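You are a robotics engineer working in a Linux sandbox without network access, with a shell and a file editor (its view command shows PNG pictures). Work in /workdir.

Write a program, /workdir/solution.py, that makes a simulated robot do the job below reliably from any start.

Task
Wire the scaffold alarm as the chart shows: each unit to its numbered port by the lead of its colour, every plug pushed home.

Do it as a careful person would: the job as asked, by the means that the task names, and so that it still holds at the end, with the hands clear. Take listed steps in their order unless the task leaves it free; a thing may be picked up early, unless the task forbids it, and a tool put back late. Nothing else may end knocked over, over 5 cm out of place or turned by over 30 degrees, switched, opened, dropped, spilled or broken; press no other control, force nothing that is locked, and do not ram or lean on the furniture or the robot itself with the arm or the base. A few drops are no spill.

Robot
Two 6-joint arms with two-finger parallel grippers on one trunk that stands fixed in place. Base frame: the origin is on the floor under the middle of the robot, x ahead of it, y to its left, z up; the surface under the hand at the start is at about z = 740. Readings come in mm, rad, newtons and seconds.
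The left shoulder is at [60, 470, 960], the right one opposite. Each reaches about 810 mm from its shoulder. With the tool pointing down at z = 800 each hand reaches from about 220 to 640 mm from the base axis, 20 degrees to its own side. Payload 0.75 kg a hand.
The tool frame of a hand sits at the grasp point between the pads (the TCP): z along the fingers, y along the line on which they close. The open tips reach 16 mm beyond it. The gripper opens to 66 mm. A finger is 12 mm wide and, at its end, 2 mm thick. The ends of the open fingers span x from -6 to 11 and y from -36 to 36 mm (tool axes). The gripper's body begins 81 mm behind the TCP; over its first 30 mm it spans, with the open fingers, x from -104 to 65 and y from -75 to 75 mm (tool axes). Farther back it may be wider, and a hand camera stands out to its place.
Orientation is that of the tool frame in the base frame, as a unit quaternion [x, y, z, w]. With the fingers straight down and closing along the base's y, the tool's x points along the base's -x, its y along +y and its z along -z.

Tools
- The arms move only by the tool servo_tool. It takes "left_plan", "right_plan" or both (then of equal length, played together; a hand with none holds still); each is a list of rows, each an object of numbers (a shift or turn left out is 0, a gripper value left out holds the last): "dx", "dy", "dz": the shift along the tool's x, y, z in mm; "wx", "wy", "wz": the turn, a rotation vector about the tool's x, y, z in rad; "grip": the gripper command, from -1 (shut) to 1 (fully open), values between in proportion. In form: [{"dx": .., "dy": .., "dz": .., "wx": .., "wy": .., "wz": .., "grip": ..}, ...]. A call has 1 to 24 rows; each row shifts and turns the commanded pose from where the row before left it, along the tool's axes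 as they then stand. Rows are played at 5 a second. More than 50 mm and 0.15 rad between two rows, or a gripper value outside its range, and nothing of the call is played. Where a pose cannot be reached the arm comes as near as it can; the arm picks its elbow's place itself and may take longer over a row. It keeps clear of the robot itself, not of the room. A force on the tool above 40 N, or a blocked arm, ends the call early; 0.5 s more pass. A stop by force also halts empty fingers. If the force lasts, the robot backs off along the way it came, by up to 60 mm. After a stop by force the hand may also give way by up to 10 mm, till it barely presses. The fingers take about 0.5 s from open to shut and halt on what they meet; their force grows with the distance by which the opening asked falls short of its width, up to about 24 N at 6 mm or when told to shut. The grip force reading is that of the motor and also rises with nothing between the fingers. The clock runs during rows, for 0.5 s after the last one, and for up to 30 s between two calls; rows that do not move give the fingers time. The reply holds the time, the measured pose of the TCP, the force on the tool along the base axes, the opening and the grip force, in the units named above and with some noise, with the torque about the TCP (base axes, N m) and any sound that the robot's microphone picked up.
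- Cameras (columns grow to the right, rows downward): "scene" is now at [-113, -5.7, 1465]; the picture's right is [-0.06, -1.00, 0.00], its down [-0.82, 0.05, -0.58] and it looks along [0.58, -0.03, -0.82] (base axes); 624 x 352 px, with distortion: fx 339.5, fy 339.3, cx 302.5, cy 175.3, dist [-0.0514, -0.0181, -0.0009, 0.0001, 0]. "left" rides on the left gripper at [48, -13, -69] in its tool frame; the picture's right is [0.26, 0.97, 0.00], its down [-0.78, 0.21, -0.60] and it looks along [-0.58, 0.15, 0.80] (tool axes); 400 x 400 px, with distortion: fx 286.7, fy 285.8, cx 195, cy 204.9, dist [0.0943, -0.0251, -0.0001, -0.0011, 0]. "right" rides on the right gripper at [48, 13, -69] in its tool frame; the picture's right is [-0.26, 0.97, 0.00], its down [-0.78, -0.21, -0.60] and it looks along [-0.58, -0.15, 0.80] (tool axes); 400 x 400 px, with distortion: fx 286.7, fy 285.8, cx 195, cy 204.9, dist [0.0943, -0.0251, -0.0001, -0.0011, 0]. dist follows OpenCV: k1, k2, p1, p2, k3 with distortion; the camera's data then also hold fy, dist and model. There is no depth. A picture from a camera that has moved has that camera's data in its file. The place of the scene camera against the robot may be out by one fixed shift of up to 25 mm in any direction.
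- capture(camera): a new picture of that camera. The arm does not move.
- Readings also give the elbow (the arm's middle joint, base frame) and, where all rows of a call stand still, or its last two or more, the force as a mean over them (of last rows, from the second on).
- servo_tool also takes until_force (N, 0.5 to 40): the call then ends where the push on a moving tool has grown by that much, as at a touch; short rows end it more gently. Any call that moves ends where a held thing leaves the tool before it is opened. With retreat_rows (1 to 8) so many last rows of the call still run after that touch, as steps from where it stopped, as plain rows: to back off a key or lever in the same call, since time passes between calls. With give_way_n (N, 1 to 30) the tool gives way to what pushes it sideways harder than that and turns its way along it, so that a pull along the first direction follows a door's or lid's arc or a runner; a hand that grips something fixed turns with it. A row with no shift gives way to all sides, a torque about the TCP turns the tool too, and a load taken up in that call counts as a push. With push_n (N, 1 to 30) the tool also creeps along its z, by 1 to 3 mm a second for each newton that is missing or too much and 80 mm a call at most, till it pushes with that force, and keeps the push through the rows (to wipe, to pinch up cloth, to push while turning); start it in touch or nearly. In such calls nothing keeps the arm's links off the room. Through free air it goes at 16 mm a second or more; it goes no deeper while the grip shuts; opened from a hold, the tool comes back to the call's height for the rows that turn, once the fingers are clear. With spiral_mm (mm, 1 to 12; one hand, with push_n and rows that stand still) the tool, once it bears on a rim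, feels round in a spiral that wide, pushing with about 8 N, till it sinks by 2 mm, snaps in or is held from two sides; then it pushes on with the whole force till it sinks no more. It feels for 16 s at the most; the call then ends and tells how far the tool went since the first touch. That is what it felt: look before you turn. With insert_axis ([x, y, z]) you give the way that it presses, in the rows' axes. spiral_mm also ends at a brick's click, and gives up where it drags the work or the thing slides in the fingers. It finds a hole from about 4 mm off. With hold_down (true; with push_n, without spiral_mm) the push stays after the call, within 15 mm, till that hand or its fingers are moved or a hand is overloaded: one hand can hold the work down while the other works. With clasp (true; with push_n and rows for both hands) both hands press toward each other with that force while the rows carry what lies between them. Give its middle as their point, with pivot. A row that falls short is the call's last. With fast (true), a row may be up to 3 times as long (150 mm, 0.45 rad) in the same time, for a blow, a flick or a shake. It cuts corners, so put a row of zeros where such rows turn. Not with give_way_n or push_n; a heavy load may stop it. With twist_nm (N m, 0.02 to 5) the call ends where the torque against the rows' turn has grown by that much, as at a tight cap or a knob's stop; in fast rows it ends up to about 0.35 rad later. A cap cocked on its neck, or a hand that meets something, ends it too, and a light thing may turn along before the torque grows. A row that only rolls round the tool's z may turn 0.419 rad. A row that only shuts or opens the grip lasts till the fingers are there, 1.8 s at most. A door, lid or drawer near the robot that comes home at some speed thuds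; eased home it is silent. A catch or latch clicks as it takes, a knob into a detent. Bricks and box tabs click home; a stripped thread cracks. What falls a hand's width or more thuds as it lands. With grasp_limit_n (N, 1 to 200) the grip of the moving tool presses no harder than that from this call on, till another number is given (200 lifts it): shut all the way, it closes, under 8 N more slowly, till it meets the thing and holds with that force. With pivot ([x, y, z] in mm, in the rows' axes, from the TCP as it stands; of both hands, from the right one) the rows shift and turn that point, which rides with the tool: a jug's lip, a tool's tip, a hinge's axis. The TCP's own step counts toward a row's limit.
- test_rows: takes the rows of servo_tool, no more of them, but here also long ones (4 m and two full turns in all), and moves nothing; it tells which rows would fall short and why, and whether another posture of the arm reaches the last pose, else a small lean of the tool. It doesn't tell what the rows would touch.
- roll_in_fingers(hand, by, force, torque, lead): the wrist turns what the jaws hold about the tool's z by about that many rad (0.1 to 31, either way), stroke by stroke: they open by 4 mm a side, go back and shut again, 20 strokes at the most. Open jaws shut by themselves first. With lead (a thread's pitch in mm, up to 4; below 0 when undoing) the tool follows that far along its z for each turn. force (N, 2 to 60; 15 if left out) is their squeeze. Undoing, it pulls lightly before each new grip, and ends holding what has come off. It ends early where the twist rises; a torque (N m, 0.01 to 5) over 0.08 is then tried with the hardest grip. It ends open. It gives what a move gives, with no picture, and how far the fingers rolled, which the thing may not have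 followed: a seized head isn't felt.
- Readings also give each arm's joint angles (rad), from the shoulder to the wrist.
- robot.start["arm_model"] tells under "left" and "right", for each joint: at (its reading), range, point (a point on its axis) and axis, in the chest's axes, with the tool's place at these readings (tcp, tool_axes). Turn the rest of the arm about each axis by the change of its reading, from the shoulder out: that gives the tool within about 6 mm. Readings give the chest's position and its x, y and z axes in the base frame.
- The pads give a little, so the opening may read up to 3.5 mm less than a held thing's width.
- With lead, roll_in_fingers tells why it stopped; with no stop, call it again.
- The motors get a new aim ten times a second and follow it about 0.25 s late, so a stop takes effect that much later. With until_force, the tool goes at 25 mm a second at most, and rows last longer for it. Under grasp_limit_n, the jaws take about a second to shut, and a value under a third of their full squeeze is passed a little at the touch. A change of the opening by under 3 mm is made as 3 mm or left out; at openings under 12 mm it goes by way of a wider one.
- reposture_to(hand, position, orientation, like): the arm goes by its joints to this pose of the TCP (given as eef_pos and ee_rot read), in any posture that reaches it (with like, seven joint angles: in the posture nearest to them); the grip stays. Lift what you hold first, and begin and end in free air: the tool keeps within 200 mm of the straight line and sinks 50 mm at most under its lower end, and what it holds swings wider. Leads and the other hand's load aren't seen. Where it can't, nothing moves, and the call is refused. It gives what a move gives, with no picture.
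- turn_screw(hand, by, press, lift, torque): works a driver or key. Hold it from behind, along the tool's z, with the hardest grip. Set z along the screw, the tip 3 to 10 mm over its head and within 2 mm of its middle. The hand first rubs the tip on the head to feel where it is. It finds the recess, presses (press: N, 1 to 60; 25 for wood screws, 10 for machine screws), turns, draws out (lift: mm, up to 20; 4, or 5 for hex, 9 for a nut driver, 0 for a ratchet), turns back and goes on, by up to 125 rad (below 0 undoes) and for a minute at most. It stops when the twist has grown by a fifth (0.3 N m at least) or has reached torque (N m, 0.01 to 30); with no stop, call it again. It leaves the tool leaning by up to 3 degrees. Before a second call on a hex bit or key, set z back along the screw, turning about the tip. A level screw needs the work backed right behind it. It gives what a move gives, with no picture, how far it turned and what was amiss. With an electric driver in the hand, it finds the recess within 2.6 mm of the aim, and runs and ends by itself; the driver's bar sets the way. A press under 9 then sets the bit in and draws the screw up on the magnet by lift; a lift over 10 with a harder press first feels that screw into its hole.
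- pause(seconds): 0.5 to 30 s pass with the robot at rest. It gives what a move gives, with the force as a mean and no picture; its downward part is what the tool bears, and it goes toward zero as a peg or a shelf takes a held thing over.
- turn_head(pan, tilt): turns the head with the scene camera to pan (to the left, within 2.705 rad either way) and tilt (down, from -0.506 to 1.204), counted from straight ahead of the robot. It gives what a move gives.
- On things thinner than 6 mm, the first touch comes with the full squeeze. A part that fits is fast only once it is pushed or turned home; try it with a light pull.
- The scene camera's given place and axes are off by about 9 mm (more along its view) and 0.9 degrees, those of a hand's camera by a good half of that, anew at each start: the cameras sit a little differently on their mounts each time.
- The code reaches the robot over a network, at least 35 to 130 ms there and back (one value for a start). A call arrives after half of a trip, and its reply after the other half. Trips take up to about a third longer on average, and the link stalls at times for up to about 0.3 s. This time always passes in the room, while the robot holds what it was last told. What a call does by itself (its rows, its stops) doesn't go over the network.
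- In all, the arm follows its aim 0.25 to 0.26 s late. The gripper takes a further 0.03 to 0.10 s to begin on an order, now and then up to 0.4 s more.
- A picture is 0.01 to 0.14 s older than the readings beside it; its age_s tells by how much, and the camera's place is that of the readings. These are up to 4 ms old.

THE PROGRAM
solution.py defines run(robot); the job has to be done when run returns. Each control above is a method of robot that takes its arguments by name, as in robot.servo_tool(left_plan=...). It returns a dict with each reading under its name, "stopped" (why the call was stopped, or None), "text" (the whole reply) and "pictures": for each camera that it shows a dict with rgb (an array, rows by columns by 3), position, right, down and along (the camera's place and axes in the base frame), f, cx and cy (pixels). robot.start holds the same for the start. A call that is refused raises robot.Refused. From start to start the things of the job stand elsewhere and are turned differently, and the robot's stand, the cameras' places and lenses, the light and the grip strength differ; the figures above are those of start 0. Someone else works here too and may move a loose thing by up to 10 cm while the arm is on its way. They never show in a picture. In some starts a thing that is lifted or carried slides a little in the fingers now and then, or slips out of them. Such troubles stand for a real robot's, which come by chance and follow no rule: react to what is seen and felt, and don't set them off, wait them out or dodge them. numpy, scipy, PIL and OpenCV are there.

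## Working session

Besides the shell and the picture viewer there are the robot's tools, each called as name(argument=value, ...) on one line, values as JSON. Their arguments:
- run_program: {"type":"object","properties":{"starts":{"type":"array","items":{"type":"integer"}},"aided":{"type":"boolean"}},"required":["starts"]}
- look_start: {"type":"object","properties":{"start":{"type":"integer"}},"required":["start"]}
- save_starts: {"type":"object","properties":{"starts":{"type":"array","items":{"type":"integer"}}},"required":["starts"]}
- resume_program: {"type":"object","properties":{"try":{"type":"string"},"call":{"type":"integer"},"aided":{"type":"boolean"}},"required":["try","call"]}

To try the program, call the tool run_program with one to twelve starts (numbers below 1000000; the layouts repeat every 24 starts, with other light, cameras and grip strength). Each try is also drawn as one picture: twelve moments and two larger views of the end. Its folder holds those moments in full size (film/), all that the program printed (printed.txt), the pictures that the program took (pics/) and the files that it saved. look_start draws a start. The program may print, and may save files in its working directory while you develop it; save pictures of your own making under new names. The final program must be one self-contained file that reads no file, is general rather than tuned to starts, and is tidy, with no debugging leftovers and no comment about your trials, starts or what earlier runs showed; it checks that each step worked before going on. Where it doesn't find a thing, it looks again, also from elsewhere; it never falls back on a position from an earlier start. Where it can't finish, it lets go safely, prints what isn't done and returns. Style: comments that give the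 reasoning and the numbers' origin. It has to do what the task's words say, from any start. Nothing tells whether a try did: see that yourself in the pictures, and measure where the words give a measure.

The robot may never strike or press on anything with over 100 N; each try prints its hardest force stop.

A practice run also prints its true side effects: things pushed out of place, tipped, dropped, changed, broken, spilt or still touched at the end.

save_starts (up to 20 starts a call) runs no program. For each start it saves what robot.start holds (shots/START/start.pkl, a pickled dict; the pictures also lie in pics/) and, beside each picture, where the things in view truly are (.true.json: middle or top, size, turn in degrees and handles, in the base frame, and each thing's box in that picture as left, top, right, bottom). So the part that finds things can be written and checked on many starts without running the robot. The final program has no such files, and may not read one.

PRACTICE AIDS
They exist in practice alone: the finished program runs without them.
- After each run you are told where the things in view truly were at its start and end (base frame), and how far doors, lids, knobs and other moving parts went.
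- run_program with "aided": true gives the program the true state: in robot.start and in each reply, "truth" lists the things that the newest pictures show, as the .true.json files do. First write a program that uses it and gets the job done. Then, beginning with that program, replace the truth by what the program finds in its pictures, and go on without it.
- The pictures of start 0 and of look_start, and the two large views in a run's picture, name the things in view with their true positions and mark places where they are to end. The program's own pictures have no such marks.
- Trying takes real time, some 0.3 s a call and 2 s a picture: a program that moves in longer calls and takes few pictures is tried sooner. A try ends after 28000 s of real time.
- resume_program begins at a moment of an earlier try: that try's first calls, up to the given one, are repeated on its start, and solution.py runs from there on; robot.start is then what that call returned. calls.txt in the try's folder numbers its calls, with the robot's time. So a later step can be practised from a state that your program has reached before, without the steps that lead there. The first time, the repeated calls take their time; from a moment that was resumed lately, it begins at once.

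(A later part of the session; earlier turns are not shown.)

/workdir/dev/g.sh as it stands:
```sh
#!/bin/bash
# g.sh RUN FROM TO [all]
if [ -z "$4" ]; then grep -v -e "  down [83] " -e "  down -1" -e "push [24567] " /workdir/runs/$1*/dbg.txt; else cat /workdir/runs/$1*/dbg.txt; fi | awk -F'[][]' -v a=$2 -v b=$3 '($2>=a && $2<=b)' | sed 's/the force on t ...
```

run_program(starts=[960,961,962,965,968,970,973,976,978,979,982,983])

```text
start 960: the program ran to its end; ended at 929 s after 565 calls; force stops 0; side effects: none; picture: runs/028_start960/film.png
truly, at the start (base frame, mm): red lead middle [471.0, 91.0, 743.0]; red plug middle [469.0, 272.0, 746.0], turned -43.0 degrees; red plug middle [472.0, -91.0, 746.0], turned -41.0 degrees; white lead middle [277.0, 168.0, 743.0]; white plug middle [265.0, 350.0, 746.0], turned -41.0 degrees; white plug middle [289.0, -13.0, 746.0], turned -44.0 degrees; orange lead middle [416.0, 124.0, 745.0]; orange plug middle [427.0, 304.0, 746.0], turned 7.0 degrees; orange plug middle [403.0, -56.0, 746.0], turned -167.0 degrees; blue lead middle [395.0, 223.0, 745.0]; blue plug middle [331.0, 394.0, 746.0], turned 9.0 degrees; blue plug middle [472.0, 61.0, 747.0], turned 116.0 degrees; green lead middle [335.0, -317.0, 743.0]; green plug middle [332.0, -135.0, 746.0], turned -44.0 degrees; green plug middle [337.0, -498.0, 746.0], turned -47.0 degrees; purple lead middle [447.0, -303.0, 743.0]
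truly, at the end (base frame, mm): red lead middle [416.0, 151.0, 759.0]; red plug middle [487.0, 285.0, 776.0], turned 94.0 degrees; red plug middle [487.0, 26.0, 776.0], turned 94.0 degrees; white lead middle [416.0, 77.0, 777.0]; white plug middle [486.0, 220.0, 777.0], turned 123.0 degrees; white plug middle [487.0, -46.0, 776.0], turned -82.0 degrees; orange lead middle [421.0, 53.0, 764.0]; orange plug middle [486.0, 155.0, 776.0], turned 89.0 degrees; orange plug middle [486.0, -11.0, 776.0], turned 91.0 degrees; blue lead middle [403.0, -15.0, 759.0]; blue plug middle [486.0, 90.0, 777.0], turned -157.0 degrees; blue plug middle [487.0, -118.0, 776.0], turned -83.0 degrees; green lead middle [401.0, -192.0, 764.0]; green plug middle [487.0, -82.0, 776.0], turned 124.0 degrees; green plug middle [487.0, -290.0, 776.0], turned 84.0 degrees; purple lead middle [401.0, -280.0, 757.0]
[565] All sixteen plugs are home.
[565] cpu 122 pics 77

start 961: the program ran to its end; ended at 866 s after 526 calls; force stops 0; side effects: none; picture: runs/028_start961/film.png
truly, at the start (base frame, mm): red lead middle [428.0, 275.0, 743.0]; red plug middle [428.0, 456.0, 746.0], turned -44.0 degrees; red plug middle [427.0, 93.0, 746.0], turned -42.0 degrees; white lead middle [324.0, 248.0, 743.0]; white plug middle [314.0, 429.0, 746.0], turned -41.0 degrees; white plug middle [335.0, 67.0, 746.0], turned -44.0 degrees; orange lead middle [502.0, 242.0, 743.0]; orange plug middle [511.0, 423.0, 746.0], turned -48.0 degrees; orange plug middle [493.0, 60.0, 746.0], turned -48.0 degrees; blue lead middle [386.0, 303.0, 743.0]; blue plug middle [395.0, 485.0, 746.0], turned -47.0 degrees; blue plug middle [378.0, 122.0, 746.0], turned -49.0 degrees; green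 lead middle [393.0, -181.0, 743.0]; green plug middle [399.0, 1.0, 746.0], turned -47.0 degrees; green plug middle [388.0, -362.0, 746.0], turned -50.0 degrees; purple lead middle [521.0, -203.0, 743.0]
truly, at the end (base frame, mm): red lead middle [466.0, 299.0, 758.0]; red plug middle [536.0, 435.0, 776.0], turned 94.0 degrees; red plug middle [536.0, 176.0, 776.0], turned 24.0 degrees; white lead middle [466.0, 233.0, 768.0]; white plug middle [536.0, 370.0, 776.0], turned 95.0 degrees; white plug middle [537.0, 104.0, 776.0], turned -93.0 degrees; orange lead middle [454.0, 220.0, 761.0]; orange plug middle [536.0, 305.0, 776.0], turned 87.0 degrees; orange plug middle [537.0, 140.0, 776.0], turned -132.0 degrees; blue lead middle [452.0, 131.0, 761.0]; blue plug middle [536.0, 240.0, 776.0], turned 103.0 degrees; blue plug middle [537.0, 32.0, 776.0], turned 90.0 degrees; green lead middle [453.0, -42.0, 762.0]; green plug middle [537.0, 68.0, 776.0], turned -84.0 degrees; green plug middle [537.0, -140.0, 776.0], turned 84.0 degrees; purple lead middle [456.0, -140.0, 760.0]
[526] All sixteen plugs are home.
[526] cpu 122 pics 71

start 962: the program ran to its end; ended at 959 s after 627 calls; force stops 4, the hardest at 40 N; side effects: none; picture: runs/028_start962/film.png
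truly, at the start (base frame, mm): red lead middle [345.0, 204.0, 743.0]; red plug middle [337.0, 385.0, 746.0], turned -41.0 degrees; red plug middle [353.0, 22.0, 746.0], turned -40.0 degrees; white lead middle [386.0, 289.0, 745.0]; white plug middle [360.0, 469.0, 746.0], turned 100.0 degrees; white plug middle [408.0, 109.0, 746.0], turned -84.0 degrees; orange lead middle [395.0, 122.0, 743.0]; orange plug middle [372.0, 297.0, 746.0], turned 75.0 degrees; orange plug middle [412.0, -64.0, 746.0], turned 49.0 degrees; blue lead middle [275.0, 220.0, 743.0]; blue plug middle [287.0, 401.0, 746.0], turned -48.0 degrees; blue plug middle [263.0, 39.0, 746.0], turned -50.0 degrees; green lead middle [281.0, -209.0, 743.0]; green plug middle [270.0, -27.0, 746.0], turned 3.0 degrees; green plug middle [275.0, -391.0, 746.0], turned -10.0 degrees; purple lead middle [381.0, -284.0, 743.0]
truly, at the end (base frame, mm): red lead middle [365.0, 201.0, 764.0]; red plug middle [436.0, 335.0, 777.0], turned 98.0 degrees; red plug middle [437.0, 76.0, 776.0], turned 100.0 degrees; white lead middle [363.0, 151.0, 761.0]; white plug middle [436.0, 270.0, 777.0], turned -77.0 degrees; white plug middle [436.0, 4.0, 776.0], turned -96.0 degrees; orange lead middle [347.0, 114.0, 758.0]; orange plug middle [437.0, 205.0, 776.0], turned 83.0 degrees; orange plug middle [436.0, 40.0, 777.0], turned -19.0 degrees; blue lead middle [352.0, 32.0, 761.0]; blue plug middle [437.0, 140.0, 776.0], turned 92.0 degrees; blue plug middle [437.0, -68.0, 776.0], turned 91.0 degrees; green lead middle [352.0, -141.0, 765.0]; green plug middle [437.0, -32.0, 776.0], turned 18.0 degrees; green plug middle [437.0, -240.0, 776.0], turned 89.0 degrees; purple lead middle [349.0, -225.0, 756.0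]
[370] Trying again: the black plug didn't go into LAMP
[627] All sixteen plugs are home.
[627] cpu 114 pics 82

start 965: the program ran to its end; ended at 1002 s after 602 calls; force stops 0; side effects: none; picture: runs/028_start965/film.png
truly, at the start (base frame, mm): red lead middle [385.0, 223.0, 743.0]; red plug middle [378.0, 404.0, 746.0], turned -47.0 degrees; red plug middle [391.0, 41.0, 746.0], turned -44.0 degrees; white lead middle [265.0, 222.0, 743.0]; white plug middle [267.0, 404.0, 746.0], turned -45.0 degrees; white plug middle [264.0, 40.0, 746.0], turned -48.0 degrees; orange lead middle [437.0, 197.0, 743.0]; orange plug middle [437.0, 378.0, 746.0], turned -45.0 degrees; orange plug middle [436.0, 15.0, 746.0], turned -46.0 degrees; blue lead middle [342.0, 161.0, 743.0]; blue plug middle [353.0, 343.0, 746.0], turned -43.0 degrees; blue plug middle [331.0, -20.0, 746.0], turned -50.0 degrees; green lead middle [350.0, -327.0, 744.0]; green plug middle [355.0, -146.0, 747.0], turned -86.0 degrees; green plug middle [350.0, -508.0, 746.0], turned -82.0 degrees; purple lead middle [456.0, -317.0, 743.0]
truly, at the end (base frame, mm): red lead middle [417.0, 202.0, 758.0]; red plug middle [487.0, 335.0, 776.0], turned 92.0 degrees; red plug middle [487.0, 76.0, 776.0], turned 93.0 degrees; white lead middle [413.0, 132.0, 774.0]; white plug middle [486.0, 270.0, 777.0], turned 108.0 degrees; white plug middle [486.0, 4.0, 776.0], turned 97.0 degrees; orange lead middle [416.0, 114.0, 776.0]; orange plug middle [486.0, 205.0, 775.0], turned 82.0 degrees; orange plug middle [487.0, 40.0, 776.0], turned 94.0 degrees; blue lead middle [401.0, 32.0, 766.0]; blue plug middle [487.0, 140.0, 776.0], turned 84.0 degrees; blue plug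 middle [486.0, -68.0, 776.0], turned -84.0 degrees; green lead middle [402.0, -141.0, 761.0]; green plug middle [485.0, -32.0, 776.0], turned 90.0 degrees; green plug middle [487.0, -240.0, 776.0], turned 91.0 degrees; purple lead middle [397.0, -225.0, 757.0]
[262] Trying again: the fingers didn't get down beside the red plug
[272] Trying again: the fingers didn't get down beside the red plug
[282] Trying again: the fingers didn't get down beside the red plug
[397] Trying again: the black plug sits badly in the fingers
[602] All sixteen plugs are home.
[602] cpu 134 pics 83

start 968: the program ran to its end; ended at 925 s after 587 calls; force stops 6, the hardest at 40 N; side effects: none; picture: runs/028_start968/film.png
truly, at the start (base frame, mm): red lead middle [437.0, 234.0, 743.0]; red plug middle [447.0, 415.0, 746.0], turned -48.0 degrees; red plug middle [426.0, 52.0, 746.0], turned -46.0 degrees; white lead middle [336.0, 204.0, 743.0]; white plug middle [321.0, 386.0, 746.0], turned -40.0 degrees; white plug middle [351.0, 23.0, 746.0], turned -43.0 degrees; orange lead middle [511.0, 292.0, 743.0]; orange plug middle [524.0, 473.0, 746.0], turned -49.0 degrees; orange plug middle [497.0, 110.0, 746.0], turned -50.0 degrees; blue lead middle [385.0, 224.0, 743.0]; blue plug middle [374.0, 406.0, 746.0], turned -41.0 degrees; blue plug middle [395.0, 43.0, 746.0], turned -43.0 degrees; green lead middle [414.0, -306.0, 743.0]; green plug middle [406.0, -124.0, 746.0], turned -42.0 degrees; green plug middle [422.0, -488.0, 746.0], turned -45.0 degrees; purple lead middle [525.0, -171.0, 743.0]
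truly, at the end (base frame, mm): red lead middle [467.0, 251.0, 757.0]; red plug middle [536.0, 385.0, 776.0], turned 94.0 degrees; red plug middle [537.0, 126.0, 776.0], turned 91.0 degrees; white lead middle [464.0, 182.0, 771.0]; white plug middle [537.0, 320.0, 776.0], turned 92.0 degrees; white plug middle [537.0, 54.0, 776.0], turned 102.0 degrees; orange lead middle [465.0, 167.0, 774.0]; orange plug middle [536.0, 255.0, 776.0], turned 86.0 degrees; orange plug middle [536.0, 90.0, 776.0], turned 91.0 degrees; blue lead middle [451.0, 81.0, 766.0]; blue plug middle [537.0, 190.0, 776.0], turned 90.0 degrees; blue plug middle [537.0, -18.0, 776.0], turned 89.0 degrees; green lead middle [453.0, -91.0, 763.0]; green plug middle [536.0, 18.0, 776.0], turned 91.0 degrees; green plug middle [537.0, -190.0, 776.0], turned 83.0 degrees; purple lead middle [469.0, -123.0, 763.0]
[327] Trying again: stopped in row 4 (right hand): the force on the tool passed its limit at 40 N (the readings are from after the
[587] All sixteen plugs are home.
[587] cpu 114 pics 79

start 970: the program ran to its end; ended at 947 s after 618 calls; force stops 1, the hardest at 40 N; side effects: none; picture: runs/028_start970/film.png
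truly, at the start (base frame, mm): red lead middle [460.0, 219.0, 743.0]; red plug middle [460.0, 400.0, 746.0], turned -44.0 degrees; red plug middle [460.0, 36.0, 746.0], turned -42.0 degrees; white lead middle [336.0, 122.0, 743.0]; white plug middle [293.0, 298.0, 746.0], turned -24.0 degrees; white plug middle [380.0, -54.0, 746.0], turned -27.0 degrees; orange lead middle [429.0, 114.0, 743.0]; orange plug middle [419.0, 296.0, 746.0], turned -42.0 degrees; orange plug middle [439.0, -67.0, 746.0], turned -42.0 degrees; blue lead middle [335.0, 75.0, 755.0]; blue plug middle [324.0, 255.0, 748.0], turned -164.0 degrees; blue plug middle [306.0, -103.0, 746.0], turned -18.0 degrees; green lead middle [466.0, -391.0, 747.0]; green plug middle [474.0, -208.0, 746.0], turned -157.0 degrees; green plug middle [472.0, -571.0, 746.0], turned -31.0 degrees; purple lead middle [448.0, -312.0, 743.0]
truly, at the end (base frame, mm): red lead middle [415.0, 151.0, 761.0]; red plug middle [487.0, 285.0, 776.0], turned 92.0 degrees; red plug middle [486.0, 26.0, 776.0], turned 90.0 degrees; white lead middle [418.0, 75.0, 762.0]; white plug middle [487.0, 219.0, 776.0], turned 90.0 degrees; white plug middle [487.0, -46.0, 776.0], turned -95.0 degrees; orange lead middle [403.0, 71.0, 757.0]; orange plug middle [487.0, 155.0, 776.0], turned 86.0 degrees; orange plug middle [487.0, -10.0, 776.0], turned 90.0 degrees; blue lead middle [412.0, 4.0, 766.0]; blue plug middle [487.0, 90.0, 776.0], turned -18.0 degrees; blue plug middle [487.0, -118.0, 776.0], turned 121.0 degrees; green lead middle [406.0, -201.0, 773.0]; green plug middle [486.0, -82.0, 776.0], turned 4.0 degrees; green plug middle [487.0, -290.0, 776.0], turned 91.0 degrees; purple lead middle [398.0, -279.0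, 756.0]
[360] Trying again: the black plug didn't go into LAMP
[618] All sixteen plugs are home.
[618] cpu 123 pics 82

start 973: the program ran to its end; ended at 1183 s after 658 calls; force stops 1, the hardest at 40 N; side effects: none; picture: runs/028_start973/film.png
truly, at the start (base frame, mm): red lead middle [438.0, 236.0, 743.0]; red plug middle [435.0, 417.0, 746.0], turned -43.0 degrees; red plug middle [441.0, 54.0, 746.0], turned -41.0 degrees; white lead middle [346.0, 247.0, 743.0]; white plug middle [341.0, 428.0, 746.0], turned -43.0 degrees; white plug middle [351.0, 65.0, 746.0], turned -46.0 degrees; orange lead middle [504.0, 259.0, 743.0]; orange plug middle [513.0, 441.0, 746.0], turned -48.0 degrees; orange plug middle [495.0, 77.0, 746.0], turned -48.0 degrees; blue lead middle [379.0, 278.0, 743.0]; blue plug middle [372.0, 460.0, 746.0], turned -42.0 degrees; blue plug middle [387.0, 97.0, 746.0], turned -44.0 degrees; green lead middle [389.0, -275.0, 743.0]; green plug middle [408.0, -95.0, 746.0], turned -47.0 degrees; green plug middle [399.0, -453.0, 746.0], turned -39.0 degrees; purple lead middle [529.0, -293.0, 743.0]
truly, at the end (base frame, mm): red lead middle [466.0, 251.0, 759.0]; red plug middle [537.0, 385.0, 776.0], turned 92.0 degrees; red plug middle [537.0, 126.0, 776.0], turned 120.0 degrees; white lead middle [466.0, 183.0, 772.0]; white plug middle [537.0, 320.0, 776.0], turned 92.0 degrees; white plug middle [536.0, 54.0, 776.0], turned 82.0 degrees; orange lead middle [452.0, 136.0, 766.0]; orange plug middle [536.0, 255.0, 775.0], turned 80.0 degrees; orange plug middle [536.0, 90.0, 776.0], turned 75.0 degrees; blue lead middle [451.0, 82.0, 763.0]; blue plug middle [537.0, 190.0, 776.0], turned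 90.0 degrees; blue plug middle [537.0, -18.0, 776.0], turned 91.0 degrees; green lead middle [488.0, -91.0, 772.0]; green plug middle [537.0, 18.0, 776.0], turned 90.0 degrees; green plug middle [537.0, -190.0, 776.0], turned 95.0 degrees; purple lead middle [448.0, -176.0, 755.0]
[281] Trying again: stopped in row 5 (left hand): the force on the tool passed its limit at 40 N (the readings are from after the 
[287] Another view is needed: the left hand did not get where it was sent
[658] All sixteen plugs are home.
[658] cpu 144 pics 112

start 976: the program ran to its end; ended at 1040 s after 608 calls; force stops 4, the hardest at 40 N; side effects: none; picture: runs/028_start976/film.png
truly, at the start (base frame, mm): red lead middle [438.0, 267.0, 743.0]; red plug middle [448.0, 448.0, 746.0], turned -47.0 degrees; red plug middle [429.0, 85.0, 746.0], turned -45.0 degrees; white lead middle [372.0, 316.0, 743.0]; white plug middle [405.0, 494.0, 746.0], turned -26.0 degrees; white plug middle [358.0, 134.0, 746.0], turned -1.0 degrees; orange lead middle [488.0, 233.0, 743.0]; orange plug middle [510.0, 413.0, 746.0], turned -52.0 degrees; orange plug middle [466.0, 52.0, 746.0], turned -52.0 degrees; blue lead middle [383.0, 195.0, 743.0]; blue plug middle [397.0, 377.0, 746.0], turned -6.0 degrees; blue plug middle [358.0, 15.0, 746.0], turned -18.0 degrees; green lead middle [505.0, -320.0, 743.0]; green plug middle [520.0, -138.0, 746.0], turned -49.0 degrees; green plug middle [490.0, -501.0, 746.0], turned -52.0 degrees; purple lead middle [482.0, -251.0, 745.0]
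truly, at the end (base frame, mm): red lead middle [466.0, 248.0, 757.0]; red plug middle [537.0, 385.0, 776.0], turned 90.0 degrees; red plug middle [537.0, 126.0, 776.0], turned 90.0 degrees; white lead middle [465.0, 184.0, 767.0]; white plug middle [536.0, 320.0, 777.0], turned 104.0 degrees; white plug middle [537.0, 54.0, 776.0], turned 90.0 degrees; orange lead middle [452.0, 179.0, 758.0]; orange plug middle [536.0, 255.0, 776.0], turned 91.0 degrees; orange plug middle [537.0, 90.0, 776.0], turned 95.0 degrees; blue lead middle [452.0, 82.0, 763.0]; blue plug middle [536.0, 190.0, 776.0], turned 87.0 degrees; blue plug middle [536.0, -18.0, 775.0], turned 96.0 degrees; green lead middle [453.0, -93.0, 756.0]; green plug middle [536.0, 18.0, 776.0], turned 89.0 degrees; green plug middle [536.0, -190.0, 776.0], turned 88.0 degrees; purple lead middle [462.0, -175.0, 766.0]
[258] Trying again: the purple plug can't be taken where it lies
[608] All sixteen plugs are home.
[608] cpu 147 pics 103

start 978: the program ran to its end; ended at 1124 s after 658 calls; force stops 7, the hardest at 44 N; side effects: none; picture: runs/028_start978/film.png
truly, at the start (base frame, mm): red lead middle [335.0, 146.0, 743.0]; red plug middle [329.0, 327.0, 746.0], turned -42.0 degrees; red plug middle [341.0, -36.0, 746.0], turned -40.0 degrees; white lead middle [230.0, 203.0, 743.0]; white plug middle [270.0, 382.0, 746.0], turned 93.0 degrees; white plug middle [254.0, 18.0, 746.0], turned 107.0 degrees; orange lead middle [407.0, 123.0, 743.0]; orange plug middle [415.0, 304.0, 746.0], turned -47.0 degrees; orange plug middle [399.0, -59.0, 746.0], turned -48.0 degrees; blue lead middle [251.0, 100.0, 743.0]; blue plug middle [280.0, 280.0, 746.0], turned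 -52.0 degrees; blue plug middle [223.0, -79.0, 746.0], turned -55.0 degrees; green lead middle [297.0, -347.0, 743.0]; green plug middle [293.0, -166.0, 746.0], turned -132.0 degrees; green plug middle [301.0, -529.0, 746.0], turned -47.0 degrees; purple lead middle [400.0, -340.0, 743.0]
truly, at the end (base frame, mm): red lead middle [366.0, 151.0, 759.0]; red plug middle [436.0, 284.0, 776.0], turned 93.0 degrees; red plug middle [437.0, 26.0, 776.0], turned 25.0 degrees; white lead middle [356.0, 86.0, 757.0]; white plug middle [436.0, 220.0, 775.0], turned 75.0 degrees; white plug middle [436.0, -45.0, 776.0], turned 87.0 degrees; orange lead middle [360.0, 60.0, 775.0]; orange plug middle [437.0, 155.0, 776.0], turned 83.0 degrees; orange plug middle [437.0, -10.0, 775.0], turned 99.0 degrees; blue lead middle [350.0, -17.0, 773.0]; blue plug middle [437.0, 90.0, 776.0], turned -152.0 degrees; blue plug middle [436.0, -118.0, 777.0], turned 11.0 degrees; green lead middle [352.0, -192.0, 765.0]; green plug middle [436.0, -82.0, 776.0], turned -91.0 degrees; green plug middle [436.0, -290.0, 776.0], turned 83.0 degrees; purple lead middle [346.0, -275.0, 757.0]
[228] Trying again: the fingers didn't get down beside the black plug
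[237] Trying again: stopped in row 3 (right hand): the force on the tool passed its limit at 44 N (the readings are from after the
[291] Trying again: the black plug sits badly in the fingers
[658] All sixteen plugs are home.
[658] cpu 133 pics 83

start 979: the program ran to its end; ended at 952 s after 609 calls; force stops 9, the hardest at 40 N; side effects: none; picture: runs/028_start979/film.png
truly, at the start (base frame, mm): red lead middle [441.0, 281.0, 743.0]; red plug middle [431.0, 462.0, 746.0], turned -41.0 degrees; red plug middle [452.0, 99.0, 746.0], turned -39.0 degrees; white lead middle [340.0, 256.0, 743.0]; white plug middle [336.0, 438.0, 746.0], turned -43.0 degrees; white plug middle [345.0, 75.0, 746.0], turned -46.0 degrees; orange lead middle [505.0, 347.0, 744.0]; orange plug middle [501.0, 527.0, 746.0], turned -58.0 degrees; orange plug middle [502.0, 166.0, 747.0], turned -90.0 degrees; blue lead middle [497.0, 269.0, 744.0]; blue plug middle [501.0, 449.0, 747.0], turned -80.0 degrees; blue plug middle [491.0, 89.0, 746.0], turned -47.0 degrees; green lead middle [426.0, -256.0, 756.0]; green plug middle [403.0, -75.0, 746.0], turned 8.0 degrees; green plug middle [443.0, -438.0, 748.0], turned -171.0 degrees; purple lead middle [526.0, -227.0, 743.0]
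truly, at the end (base frame, mm): red lead middle [466.0, 301.0, 761.0]; red plug middle [536.0, 435.0, 776.0], turned 93.0 degrees; red plug middle [537.0, 176.0, 776.0], turned -11.0 degrees; white lead middle [465.0, 234.0, 769.0]; white plug middle [537.0, 370.0, 776.0], turned 91.0 degrees; white plug middle [537.0, 104.0, 776.0], turned 88.0 degrees; orange lead middle [446.0, 228.0, 757.0]; orange plug middle [537.0, 305.0, 776.0], turned 90.0 degrees; orange plug middle [537.0, 140.0, 776.0], turned 139.0 degrees; blue lead middle [453.0, 133.0, 758.0]; blue plug middle [537.0, 240.0, 776.0], turned 93.0 degrees; blue plug middle [537.0, 32.0, 776.0], turned 90.0 degrees; green lead middle [480.0, -55.0, 777.0]; green plug middle [537.0, 68.0, 776.0], turned -90.0 degrees; green plug middle [536.0, -140.0, 776.0], turned 109.0 degrees; purple lead middle [462.0, -119.0, 774.0]
[609] All sixteen plugs are home.
[609] cpu 128 pics 79

start 982: the program ran to its end; ended at 1809 s after 857 calls; force stops 1, the hardest at 40 N; side effects: none; picture: runs/028_start982/film.png
truly, at the start (base frame, mm): red lead middle [373.0, 376.0, 743.0]; red plug middle [415.0, 553.0, 746.0], turned -51.0 degrees; red plug middle [331.0, 199.0, 746.0], turned -56.0 degrees; white lead middle [246.0, 351.0, 743.0]; white plug middle [262.0, 532.0, 746.0], turned -50.0 degrees; white plug middle [230.0, 170.0, 746.0], turned -53.0 degrees; orange lead middle [406.0, 309.0, 743.0]; orange plug middle [423.0, 490.0, 746.0], turned -43.0 degrees; orange plug middle [389.0, 128.0, 746.0], turned -51.0 degrees; blue lead middle [296.0, 393.0, 743.0]; blue plug middle [320.0, 573.0, 746.0], turned -51.0 degrees; blue plug middle [273.0, 213.0, 746.0], turned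 -54.0 degrees; green lead middle [302.0, -162.0, 743.0]; green plug middle [307.0, 19.0, 746.0], turned -44.0 degrees; green plug middle [303.0, -342.0, 746.0], turned -51.0 degrees; purple lead middle [377.0, -126.0, 743.0]
truly, at the end (base frame, mm): red lead middle [365.0, 352.0, 762.0]; red plug middle [436.0, 485.0, 776.0], turned -92.0 degrees; red plug middle [437.0, 226.0, 776.0], turned -97.0 degrees; white lead middle [366.0, 283.0, 767.0]; white plug middle [436.0, 419.0, 777.0], turned 97.0 degrees; white plug middle [436.0, 154.0, 777.0], turned -69.0 degrees; orange lead middle [351.0, 264.0, 755.0]; orange plug middle [436.0, 355.0, 776.0], turned 90.0 degrees; orange plug middle [436.0, 190.0, 775.0], turned -117.0 degrees; blue lead middle [352.0, 181.0, 760.0]; blue plug middle [437.0, 290.0, 776.0], turned 91.0 degrees; blue plug middle [437.0, 82.0, 776.0], turned 77.0 degrees; green lead middle [353.0, 8.0, 761.0]; green plug middle [436.0, 118.0, 776.0], turned -50.0 degrees; green plug middle [436.0, -90.0, 776.0], turned 0.0 degrees; purple lead middle [346.0, -76.0, 756.0]
[281] Trying again: the black plug is no longer where it was
[291] Trying again: the black plug is no longer where it was
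[299] Trying again: the black plug can't be taken where it lies
[325] Trying again: the black plug is no longer where it was
[361] Trying again: the black plug is no longer where it was
[397] Trying again: the black plug is no longer where it was
[422] Trying again: the black plug is no longer where it was
[443] Trying again: stopped in row 2 (left hand): the force on the tool passed its limit at 40 N (the readings are from after the 
[654] Trying again: the white plug sits badly in the fingers
[757] Trying again: the black plug can't be taken where it lies
[773] Trying again: the fingers didn't close on the black plug
[777] Trying again: the black plug can't be taken where it lies
[808] Trying again: the black plug is no longer where it was
[810] Trying again: the black plug can't be taken where it lies
[847] Trying again: the black plug is no longer where it was
[857] Not done: black into LAMP
[857] cpu 324 pics 191

start 983: the program ran to its end; ended at 1955 s after 992 calls; force stops 7, the hardest at 40 N; side effects: none; picture: runs/028_start983/film.png
truly, at the start (base frame, mm): red lead middle [344.0, 322.0, 743.0]; red plug middle [338.0, 502.0, 747.0], turned -89.0 degrees; red plug middle [349.0, 140.0, 746.0], turned -40.0 degrees; white lead middle [242.0, 327.0, 743.0]; white plug middle [239.0, 509.0, 746.0], turned -42.0 degrees; white plug middle [244.0, 145.0, 746.0], turned -48.0 degrees; orange lead middle [407.0, 329.0, 743.0]; orange plug middle [423.0, 510.0, 746.0], turned -50.0 degrees; orange plug middle [391.0, 148.0, 746.0], turned -50.0 degrees; blue lead middle [313.0, 395.0, 743.0]; blue plug middle [360.0, 571.0, 746.0], turned -9.0 degrees; blue plug middle [266.0, 219.0, 746.0], turned -55.0 degrees; green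 lead middle [361.0, -203.0, 744.0]; green plug middle [294.0, -35.0, 746.0], turned 20.0 degrees; green plug middle [402.0, -378.0, 746.0], turned -149.0 degrees; purple lead middle [405.0, -111.0, 743.0]
truly, at the end (base frame, mm): red lead middle [365.0, 352.0, 760.0]; red plug middle [436.0, 485.0, 776.0], turned -90.0 degrees; red plug middle [436.0, 227.0, 776.0], turned -97.0 degrees; white lead middle [365.0, 283.0, 769.0]; white plug middle [436.0, 420.0, 777.0], turned 96.0 degrees; white plug middle [436.0, 154.0, 777.0], turned -71.0 degrees; orange lead middle [379.0, 218.0, 772.0]; orange plug middle [437.0, 355.0, 776.0], turned 90.0 degrees; orange plug middle [436.0, 190.0, 776.0], turned -105.0 degrees; blue lead middle [353.0, 182.0, 759.0]; blue plug middle [436.0, 290.0, 777.0], turned 97.0 degrees; blue plug middle [437.0, 82.0, 776.0], turned 132.0 degrees; green lead middle [352.0, 9.0, 764.0]; green plug middle [436.0, 118.0, 777.0], turned 179.0 degrees; green plug middle [436.0, -90.0, 776.0], turned 12.0 degrees; purple lead middle [353.0, -91.0, 773.0]
[304] Trying again: the green plug didn't go into port 4
[390] Trying again: stopped in row 8 (left hand): the force on the tool passed its limit at 40 N (the readings are from after the 
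[649] Trying again: no yellow plug is to be seen
[706] Trying again: the yellow plug is no longer where it was
[740] Trying again: the yellow plug is no longer where it was
[831] Trying again: no yellow plug is to be seen
[883] Trying again: the yellow plug is no longer where it was
[992] Not done: yellow into port 6
[992] cpu 234 pics 232
```

```bash
cd /workdir; python3 dev/t27.py 028_start982 | cut -c1-250; python3 dev/t27.py 028_start983 | cut -c1-250
```

```text
runs/028_start982
  49 ora port 2  l (-59,29,6) -97 c1.2 s0 t20 r8 | w12.0 held(-0,1,2) g(-1,3) home@22
  80 ora BEACON  l (-25,372,7) 59 c3.0 s-27 t40 r8 | w12.0 held(-0,1,1) g(-2,4) home@18
 105 pur port 7  r (-68,-43,6) 89 c0.7 s0 t24 r-8 | w12.0 held(-0,-0,0) g(0,3) home@18
 131 gre port 4  l (-142,-79,7) 88 c1.0 s0 t20 r-8 | w12.0 held(0,0,1) g(-4,9) miss@7 held(-0,-0,-1) g(-3,9) miss@7 held(-0,-0,0) g(-3,9) home@22
 183 bla port 8  r (-109,-13,9) 105 c0.7 s0 t34 r0 | L3 w12.0 held(1,-0,-6) g(0,6) home@18
 218 gre MOTION  r (-137,-276,7) -91 c0.2 s0 t24 r0 | L12 w12.4 held(-1,-0,0) g(-2,3) home@22
 248 pur CAMERA  r (-72,-380,7) -80 c0.3 s0 t28 r0 | L3 w12.0 held(-2,-1,0) g(1,3) home@18
 278 bla LAMP    r (-110,-358,7) -93 c0.3 s0 t24 r0 | >> [281] the black plug is no longer where it was
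 289 bla LAMP    r (-16,-262,9) 58 c7.3 s0 t12 r-8 | >> [291] the black plug is no longer where it was
 >> [299] the black plug can't be taken where it lies
 321 bla LAMP    r (-151,-153,6) 124 c0.6 s0 t28 r0 | >> [325] the black plug is no longer where it was
 358 bla LAMP    r (-119,-119,6) -11 c0.6 s0 t24 r-8 | >> [361] the black plug is no longer where it was
 393 bla LAMP    r (-13,-246,6) -84 c13.7 s-180 t0 r-40 | >> [397] the black plug is no longer where it was
 419 bla LAMP    r (-143,-156,9) -31 c0.6 s0 t24 r0 | >> [422] the black plug is no longer where it was
 422 red port 1  l (-119,97,6) -106 c0.6 s0 t32 r0 | L-9 w13.1 >> [443] stopped in row 2 (left hand): the force on the tool pa
 445 red BATTERY l (-36,457,6) 79 c1.5 s0 t24 r-8 | w12.0 held(-1,1,2) g(-3,4) home@22
 475 red port 1  l (-121,110,6) -82 c0.8 s0 t40 r0 | L-27 w12.0 held(-0,0,1) g(-6,4) home@18
 505 blu port 5  l (-178,109,6) -99 c0.5 s0 t24 r-8 | w12.0 held(-1,0,1) g(-2,4) miss@7 held(-0,0,0) g(-2,4) miss@7 held(0,0,0) g(-2,4) home@22
 554 blu KEYPAD  l (-160,261,6) 85 c0.3 s0 t24 r0 | w12.0 held(-1,0,2) g(-3,3) home@22
 579 yel port 6  r (-179,-106,7) 89 c1.1 s0 t20 r0 | w12.0 held(-1,0,2) g(1,3) home@24
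 613 yel GATE    r (-185,-330,7) -92 c0.2 s0 t24 r0 | w12.0 held(-1,0,2) g(-3,3) home@22
 639 whi port 3  l (-216,72,8) -99 c1.6 s0 t24 r-16 | w12.0 held(-8,5,19) g(6,7) >> [654] the white plug sits badly in the fingers
 662 whi SIREN   l (-190,281,6) 81 c1.2 s14 t24 r8 | w12.0 held(-5,4,7) g(2,3) slant4 held(-1,1,1) g(-1,5) slant4 home@24
 700 whi port 3  l (-134,35,6) -74 c1.2 s-14 t24 r-8 | L-6 w12.0 held(-1,1,3) g(-6,3) home@18 >> [757] the black plug can't be taken where it lies
 763 bla LAMP    r (-127,-187,8) -24 c0.6 s0 t24 r-8 | w3.0 >> [773] the fingers didn't close on the black plug
 >> [777] the black plug can't be taken where it lies
 806 bla LAMP    r (-127,-187,8) -20 c0.5 s0 t28 r0 | >> [808] the black plug is no longer where it was
 >> [810] the black plug can't be taken where it lies
 843 bla LAMP    r (-108,-145,6) 179 c0.9 s0 t16 r0 | >> [847] the black plug is no longer where it was
 >> [857] Not done: black into LAMP

runs/028_start983
  49 pur port 7  r (-53,-29,7) 92 c0.9 s0 t24 r-8 | w12.0 held(0,0,1) g(-3,4) home@18
  77 pur CAMERA  r (-31,-377,7) -89 c1.4 s0 t24 r16 | w12.0 held(2,1,0) g(-5,5) home@24
 105 ora port 2  l (-59,50,6) -97 c1.1 s0 t20 r8 | w12.2 held(0,-0,1) g(-2,4) home@22
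 134 ora BEACON  l (-45,358,6) 60 c1.4 s-14 t40 r0 | w12.0 held(0,-1,1) g(-4,3) home@22
 160 bla port 8  r (-91,-82,7) 90 c0.3 s0 t24 r0 | w12.0 held(0,-1,0) g(-1,4) home@24
 191 bla LAMP    r (-70,-426,6) -83 c0.4 s0 t24 r0 | w12.2 held(-0,-2,-2) g(-4,3) home@18
 215 gre port 4  r (-156,-133,6) 113 c1.4 s0 t28 r0 | w12.0 held(-0,-0,-1) g(-2,3) jamm@29!! held(-1,3,5) g(-0,2) jamm@35!!!! held(-1,3,8) g(1,2) slant4 slant4 jamm@35!!!! >> [304] the green plug didn't go into port 4
 308 red BATTERY l (-111,404,7) 96 c0.7 s0 t24 r0 | L-9 w12.0 held(0,0,2) g(-6,4) home@22
 346 red port 1  l (-104,93,6) -80 c0.7 s0 t20 r-8 | w12.2 back held(0,0,1) g(-4,6) home@24
 377 blu port 5  l (-184,117,7) -105 c0.4 s0 t24 r-8 | w12.0 >> [390] stopped in row 8 (left hand): the force on the tool pa
 398 blu port 5  l (-73,10,6) -19 c0.5 s0 t20 r8 | L-6 w12.0 held(8,6,3) g(-13,-3) miss@7 held(-0,0,0) g(-13,-3) miss@7 held(0,0,0) g(-13,-3) home@22
 443 blu KEYPAD  l (-132,254,6) 78 c0.3 s0 t24 r0 | w12.0 held(-0,-0,1) g(-3,4) home@22
 472 gre MOTION  r (-87,-256,6) -31 c0.2 s0 t24 r0 | L3 w12.0 held(-1,-0,1) g(2,4) home@24
 506 gre port 4  l (-176,-14,6) 53 c0.8 s0 t20 r8 | L-6 w12.0 held(0,-0,0) g(-5,4) home@24
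 539 yel GATE    r (-190,-421,8) -16 c3.0 s-27 t20 r-16 | w12.2 held(1,1,2) g(-3,7) home@24 >> [649] no yellow plug is to be seen
 702 yel port 6  r (-101,-370,8) 133 c0.9 s0 t20 r0 | >> [706] the yellow plug is no longer where it was
 737 yel port 6  r (-99,-298,9) -153 c2.1 s-14 t25 r8 | >> [740] the yellow plug is no longer where it was
 >> [831] no yellow plug is to be seen
 879 yel port 6  r (-110,-367,8) 136 c1.0 s0 t28 r-8 | >> [883] the yellow plug is no longer where it was
 883 whi port 3  l (-207,45,6) -89 c1.2 s0 t24 r-16 | w12.2 held(3,2,5) g(-2,6) home@24
 919 whi SIREN   l (-203,316,7) 98 c1.0 s0 t32 r8 | w12.0 held(-4,4,10) g(1,4) home@18 >> [992] Not done: yellow into port 6
```

View /workdir/runs/028_start982/film.png

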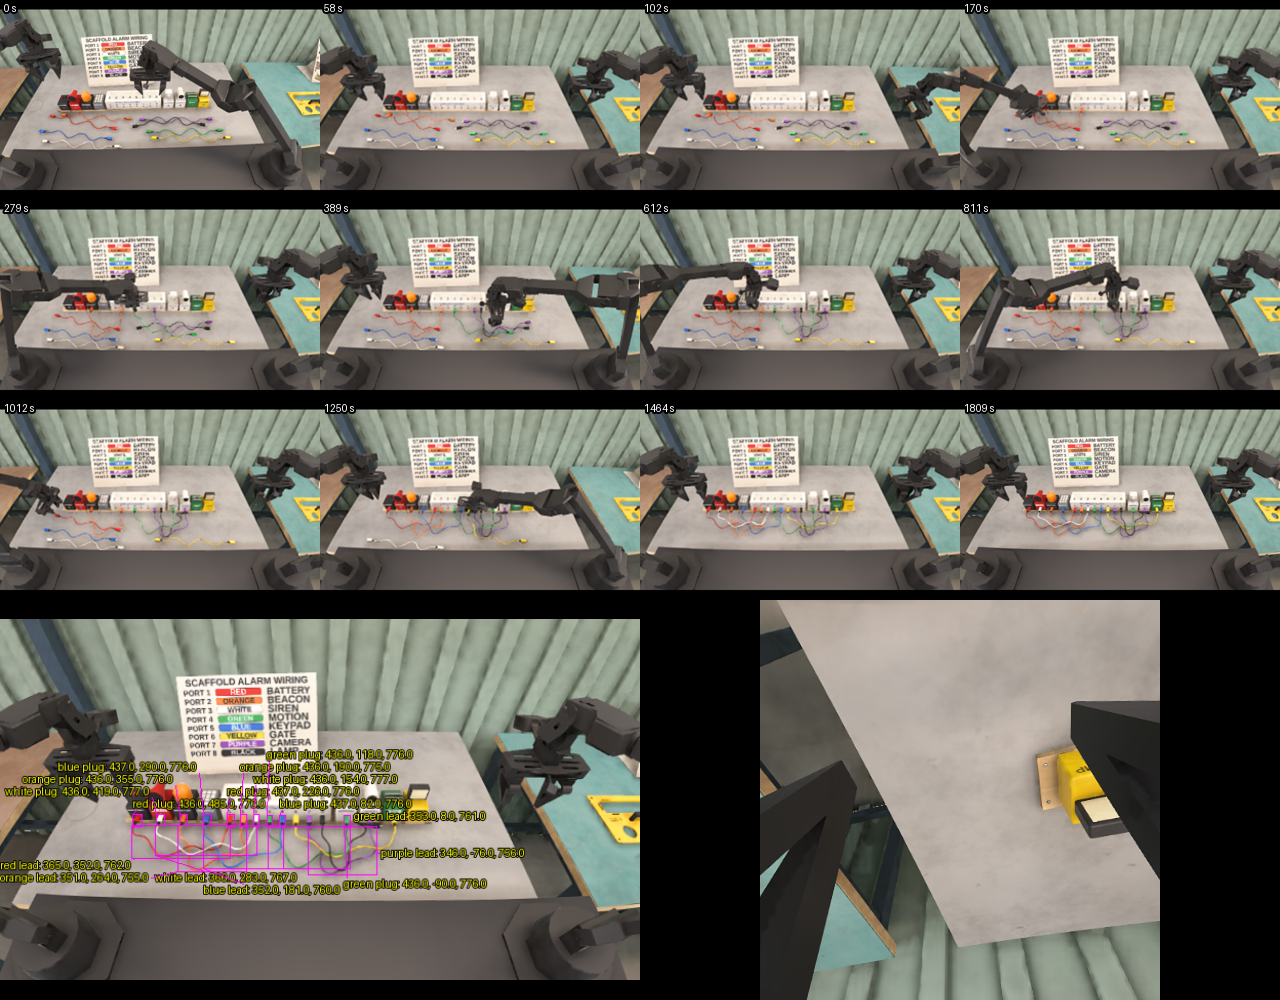

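View /workdir/runs/028_start983/film.png

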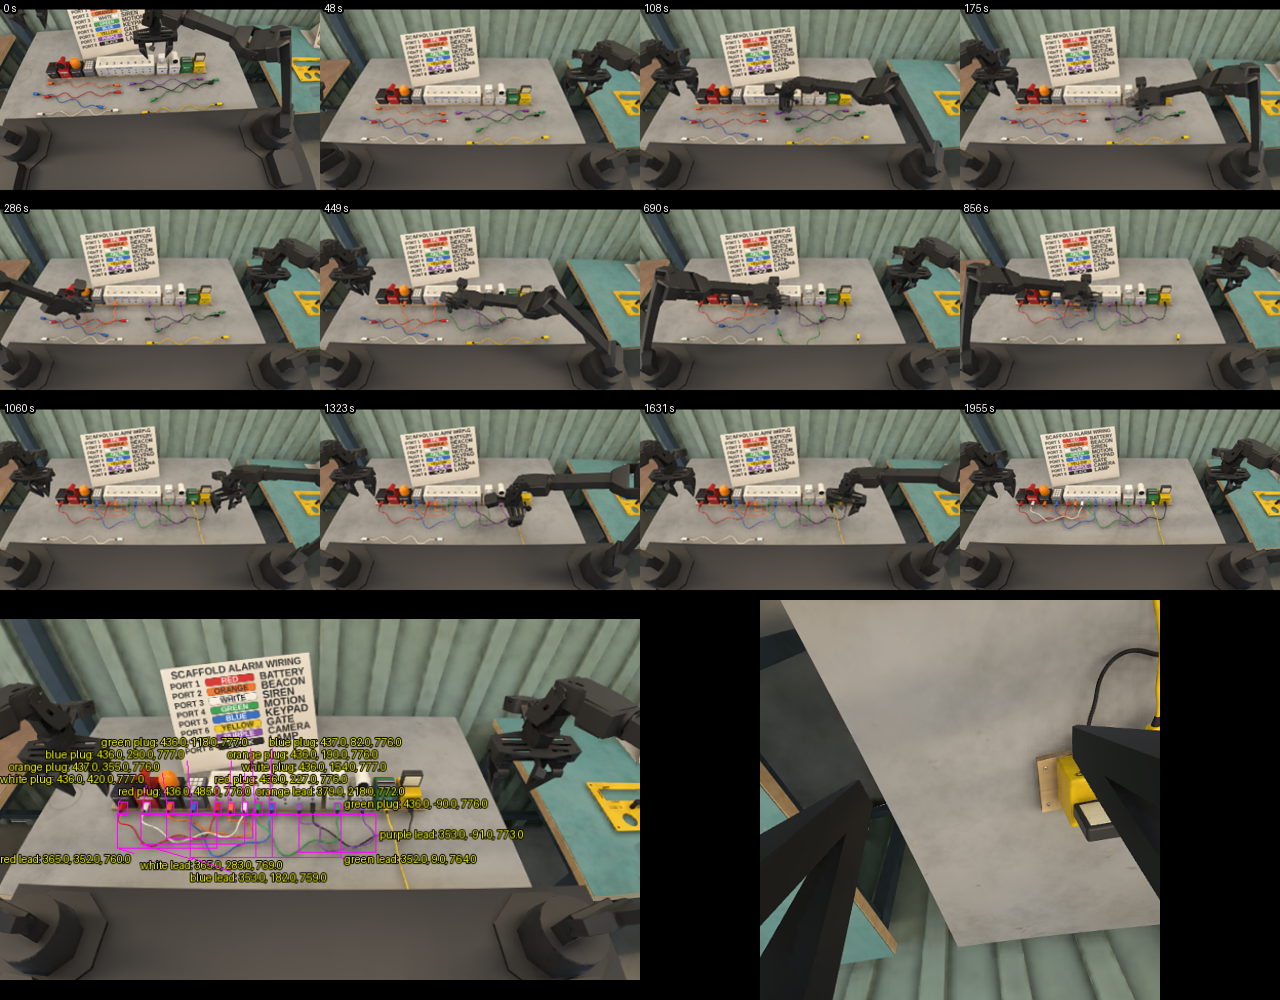

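```bash
cd /workdir; dev/g.sh 028_start982 183 425 | cut -c1-210 | head -90; cat dev/t30.py
```

```text
[183]    seen [-108.7  -13.4    9. ] 105 0.72 [ 0.25 -0.    0.97]
[183] PLUG black port 8 [-109.  -13.    9.] 105 0.72 right cost 0.67 ytr [105.  34.   0.] 
[188]    seen [-108.7  -10.1    7.2] 104 0.71 [ 0.08 -0.01  1.  ]
[189]    landing 3.0 21.0
[191]    above 17 [ 0.9  0.5 17.1]
[195]    down -4 [ 2.2 -0.2  1.7] 8
[197]    slid in [1.2 1.1 5.2] [10. 14. -6.]
[199]    down 2 [1.9 0.4 3.9] 9
[201]    width 12.0 F [1. 2. 0.]
[204]    held 12.0 pin [ 1.1 -0.6 -0. ] pitch -6 0.74 grip [0.  0.6 6. ]
[207]    near (0, 1) [-2.4  1.2  0.3] slant 0
[208]    work 0 0 [  -0.2 -124.8   36.3] [ -7. -10.   4.]  
[209]    work 3 0 [   2.  -124.9   35.8] [-12. -13.   3.]  
[210]    work 7 0 [   3.5 -125.    35.6] [-14. -11.   2.]  
[211]    work 12 0 [   4.8 -125.2   35.5] [-20. -10.   2.]  
[212]    work 18 0 [   8.5 -125.6   36. ] [-21.  -6.   0.] snap 
[213]    work 18 0 [   8.7 -125.5   35.7] [-26. -11.   1.] snap 
[214]    home [34.  0.]
[218]    search green [-146.8 -260.8   -1.6] 0.62 [([-137.0, -276.0], -91, 0.84)]
[218] PLUG green MOTION [-137. -276.    7.] -91 0.84 right cost 0.16 ytr [-91.  24.   0.] 
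[220]    seen [-136.8 -274.7    6.5] -89 0.81 [-0.02  0.01  1.  ]
[221]    landing 12.0 21.0
[223]    above 17 [ 0.2  0.3 18.3]
[227]    slid in [-0.2 -1.   5. ] [-6. -8.  3.]
[229]    down 2 [-1.  -0.2  2.5] 1
[232]    width 12.4 F [ 1. -0.  0.]
[235]    held 12.2 pin [-0.9 -0.2 -0.2] pitch 0 0.59 grip [-1.5  0.2  3.1]
[238]    near (0, 1) [-2.2  1.1  0.9] slant 0
[239]    work 0 0 [   0.2 -188.7   36.4] [-8. -9.  3.]  
[240]    work 3 0 [   2.6 -189.4   36.4] [-10.  -8.   4.]  
[241]    work 7 0 [   3.3 -189.1   36.2] [-15.  -8.   2.]  
[242]    work 12 0 [   4.6 -189.2   36. ] [-21. -10.   1.]  
[243]    work 18 0 [   6.3 -189.2   35.9] [-22.  -3.  -0.]  
[244]    work 22 7 [   8.2 -189.4   35.5] [-31.  -8.  -1.] snap 
[245]    work 22 0 [   8.3 -189.5   35.5] [-32. -10.  -0.] snap 
[246]    home [24.  0.]
[248] PLUG purple CAMERA [ -72. -380.    7.] -80 0.83 right cost 0.34 ytr [-80.  28.   0.] 
[250]    seen [ -73.4 -376.3    6.5] -71 0.81 [-0.   -0.05  1.  ]
[251]    landing 3.0 21.0
[253]    above 17 [-0.4 -1.5 17.5]
[258]    slid in [0.4 0.5 4.3] [-2. -2. -6.]
[260]    down 2 [-0.   1.4  3.1] 10
[263]    width 12.0 F [-1.  0.  0.]
[266]    held 12.0 pin [-1.5 -0.2 -0.6] pitch 0 0.58 grip [1.1 0.2 3.1]
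[269]    near (0, 1) [-2.  -0.3  1.2] slant 0
[270]    work 0 0 [   0.1 -254.    36.5] [-9. -8.  2.]  
[271]    work 3 0 [   2.7 -254.2   36.5] [-13.  -8.   3.]  
[272]    work 7 0 [   3.5 -253.9   36.5] [-16.  -7.   4.]  
[273]    work 12 0 [   5.9 -254.4   36.4] [-15.  -3.   0.]  
[274]    work 18 0 [   8.6 -254.1   36.4] [-18.  -1.  -1.] snap 
[275]    work 18 0 [   8.7 -254.2   36.3] [-24.  -2.  -0.] snap 
[276]    home [25.  0.]
[278] PLUG black LAMP [-110. -358.    7.] -93 0.86 right cost 0.28 ytr [-93.  24.   0.] 
[281] Trying again: the black plug is no longer where it was
[283]    search black [-109.8 -358.3   -1.6] 0.62 []
[285]    search black [ -60.  -360.    -1.6] 0.62 []
[287]    search black [-180.  -360.    -1.6] 0.62 []
[289]    search black [-109.8 -358.3    0. ] 0.62 [([-16.0, -262.0], 58, 0.63)]
[289] PLUG black LAMP [ -16. -262.    9.] 58 0.63 right cost 7.27 ytr [58. 12. -8.] DRAG
[291] Trying again: the black plug is no longer where it was
[293]    search black [ -15.8 -261.5    1.6] 0.62 []
[295]    search black [ -15.8 -261.5    0. ] 0.62 []
[297]    search black [ -60.  -180.     1.6] 0.62 []
[299]    search black [ -60.  -360.     1.6] 0.62 [([-12.0, -257.0], -86, 0.72)]
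[299] Trying again: the black plug can't be taken where it lies
[302]    search black [ -12.  -257.2   -1.6] 0.62 []
[304]    search black [ -60.  -180.    -1.6] 0.62 []
[306]    search black [ -12.  -257.2    0. ] 0.62 []
[308]    search black [ -60.  -360.    -1.6] 0.62 []
[310]    search black [-180.  -180.    -1.6] 0.62 []
[312]    search black [-180.  -360.    -1.6] 0.62 []
[314]    search black [ -60. -180.    0.] 0.62 []
[316]    search black [ -60. -360.    0.] 0.62 []
[318]    search black [ -12.  -257.2    1.6] 0.62 []
[321]    search black [-60.    0.   -1.6] 0.62 [([-151.0, -153.0], 124, 0.67)]
[321] PLUG black LAMP [-151. -153.    6.] 124 0.67 right cost 0.59 ytr [124.  28.   0.] 
[325] Trying again: the black plug is no longer where it was
[327]    search black [-151.1 -153.5    1.6] 0.62 []
[329]    search black [-180.  -180.     1.6] 0.62 []
[331]    search black [ -60.  -180.     1.6] 0.62 []
[333]    search black [-151.1 -153.5    0. ] 0.62 []
[335]    search black [-151.1 -153.5   -1.6] 0.62 []
[338]    search black [-180.     0.     1.6] 0.62 []
[340]    search black [-180. -180.    0.] 0.62 []
[342]    search black [-60.    0.    1.6] 0.62 []
[345]    search black [-180.  -180.    -1.6] 0.62 []
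[348]    search black [-180.  -360.     1.6] 0.62 []
[350]    search black [ -60. -180.    0.] 0.62 []
[352]    search black [ -60.  -360.     1.6] 0.62 []
[354]    search black [-151.1 -153.5    1.6] 0.48 []
# raw hand views in a call range: t30.py RUN FROM TO [scale] [cols]
exec(open('dev/lib.py').read())
L=load(sys.argv[1]);a,b=int(sys.argv[2]),int(sys.argv[3]);M=[m for m in L['views'] if a<=m['call']<=b][:12]
mont([255*(L['calls'][m['call']-1][2]['pictures'][m['arm']]['rgb']/255.)**0.8 for m in M],int(sys.argv[5]) if len(sys.argv)>5 else 4,scale=float(sys.argv[4]) if len(sys.argv)>4 else 0.9,labels=[m['call'] for m in M])
```

```bash
cd /workdir; python3 dev/t30.py 028_start982 247 300 1.0 4
```

```text
(no output)
```

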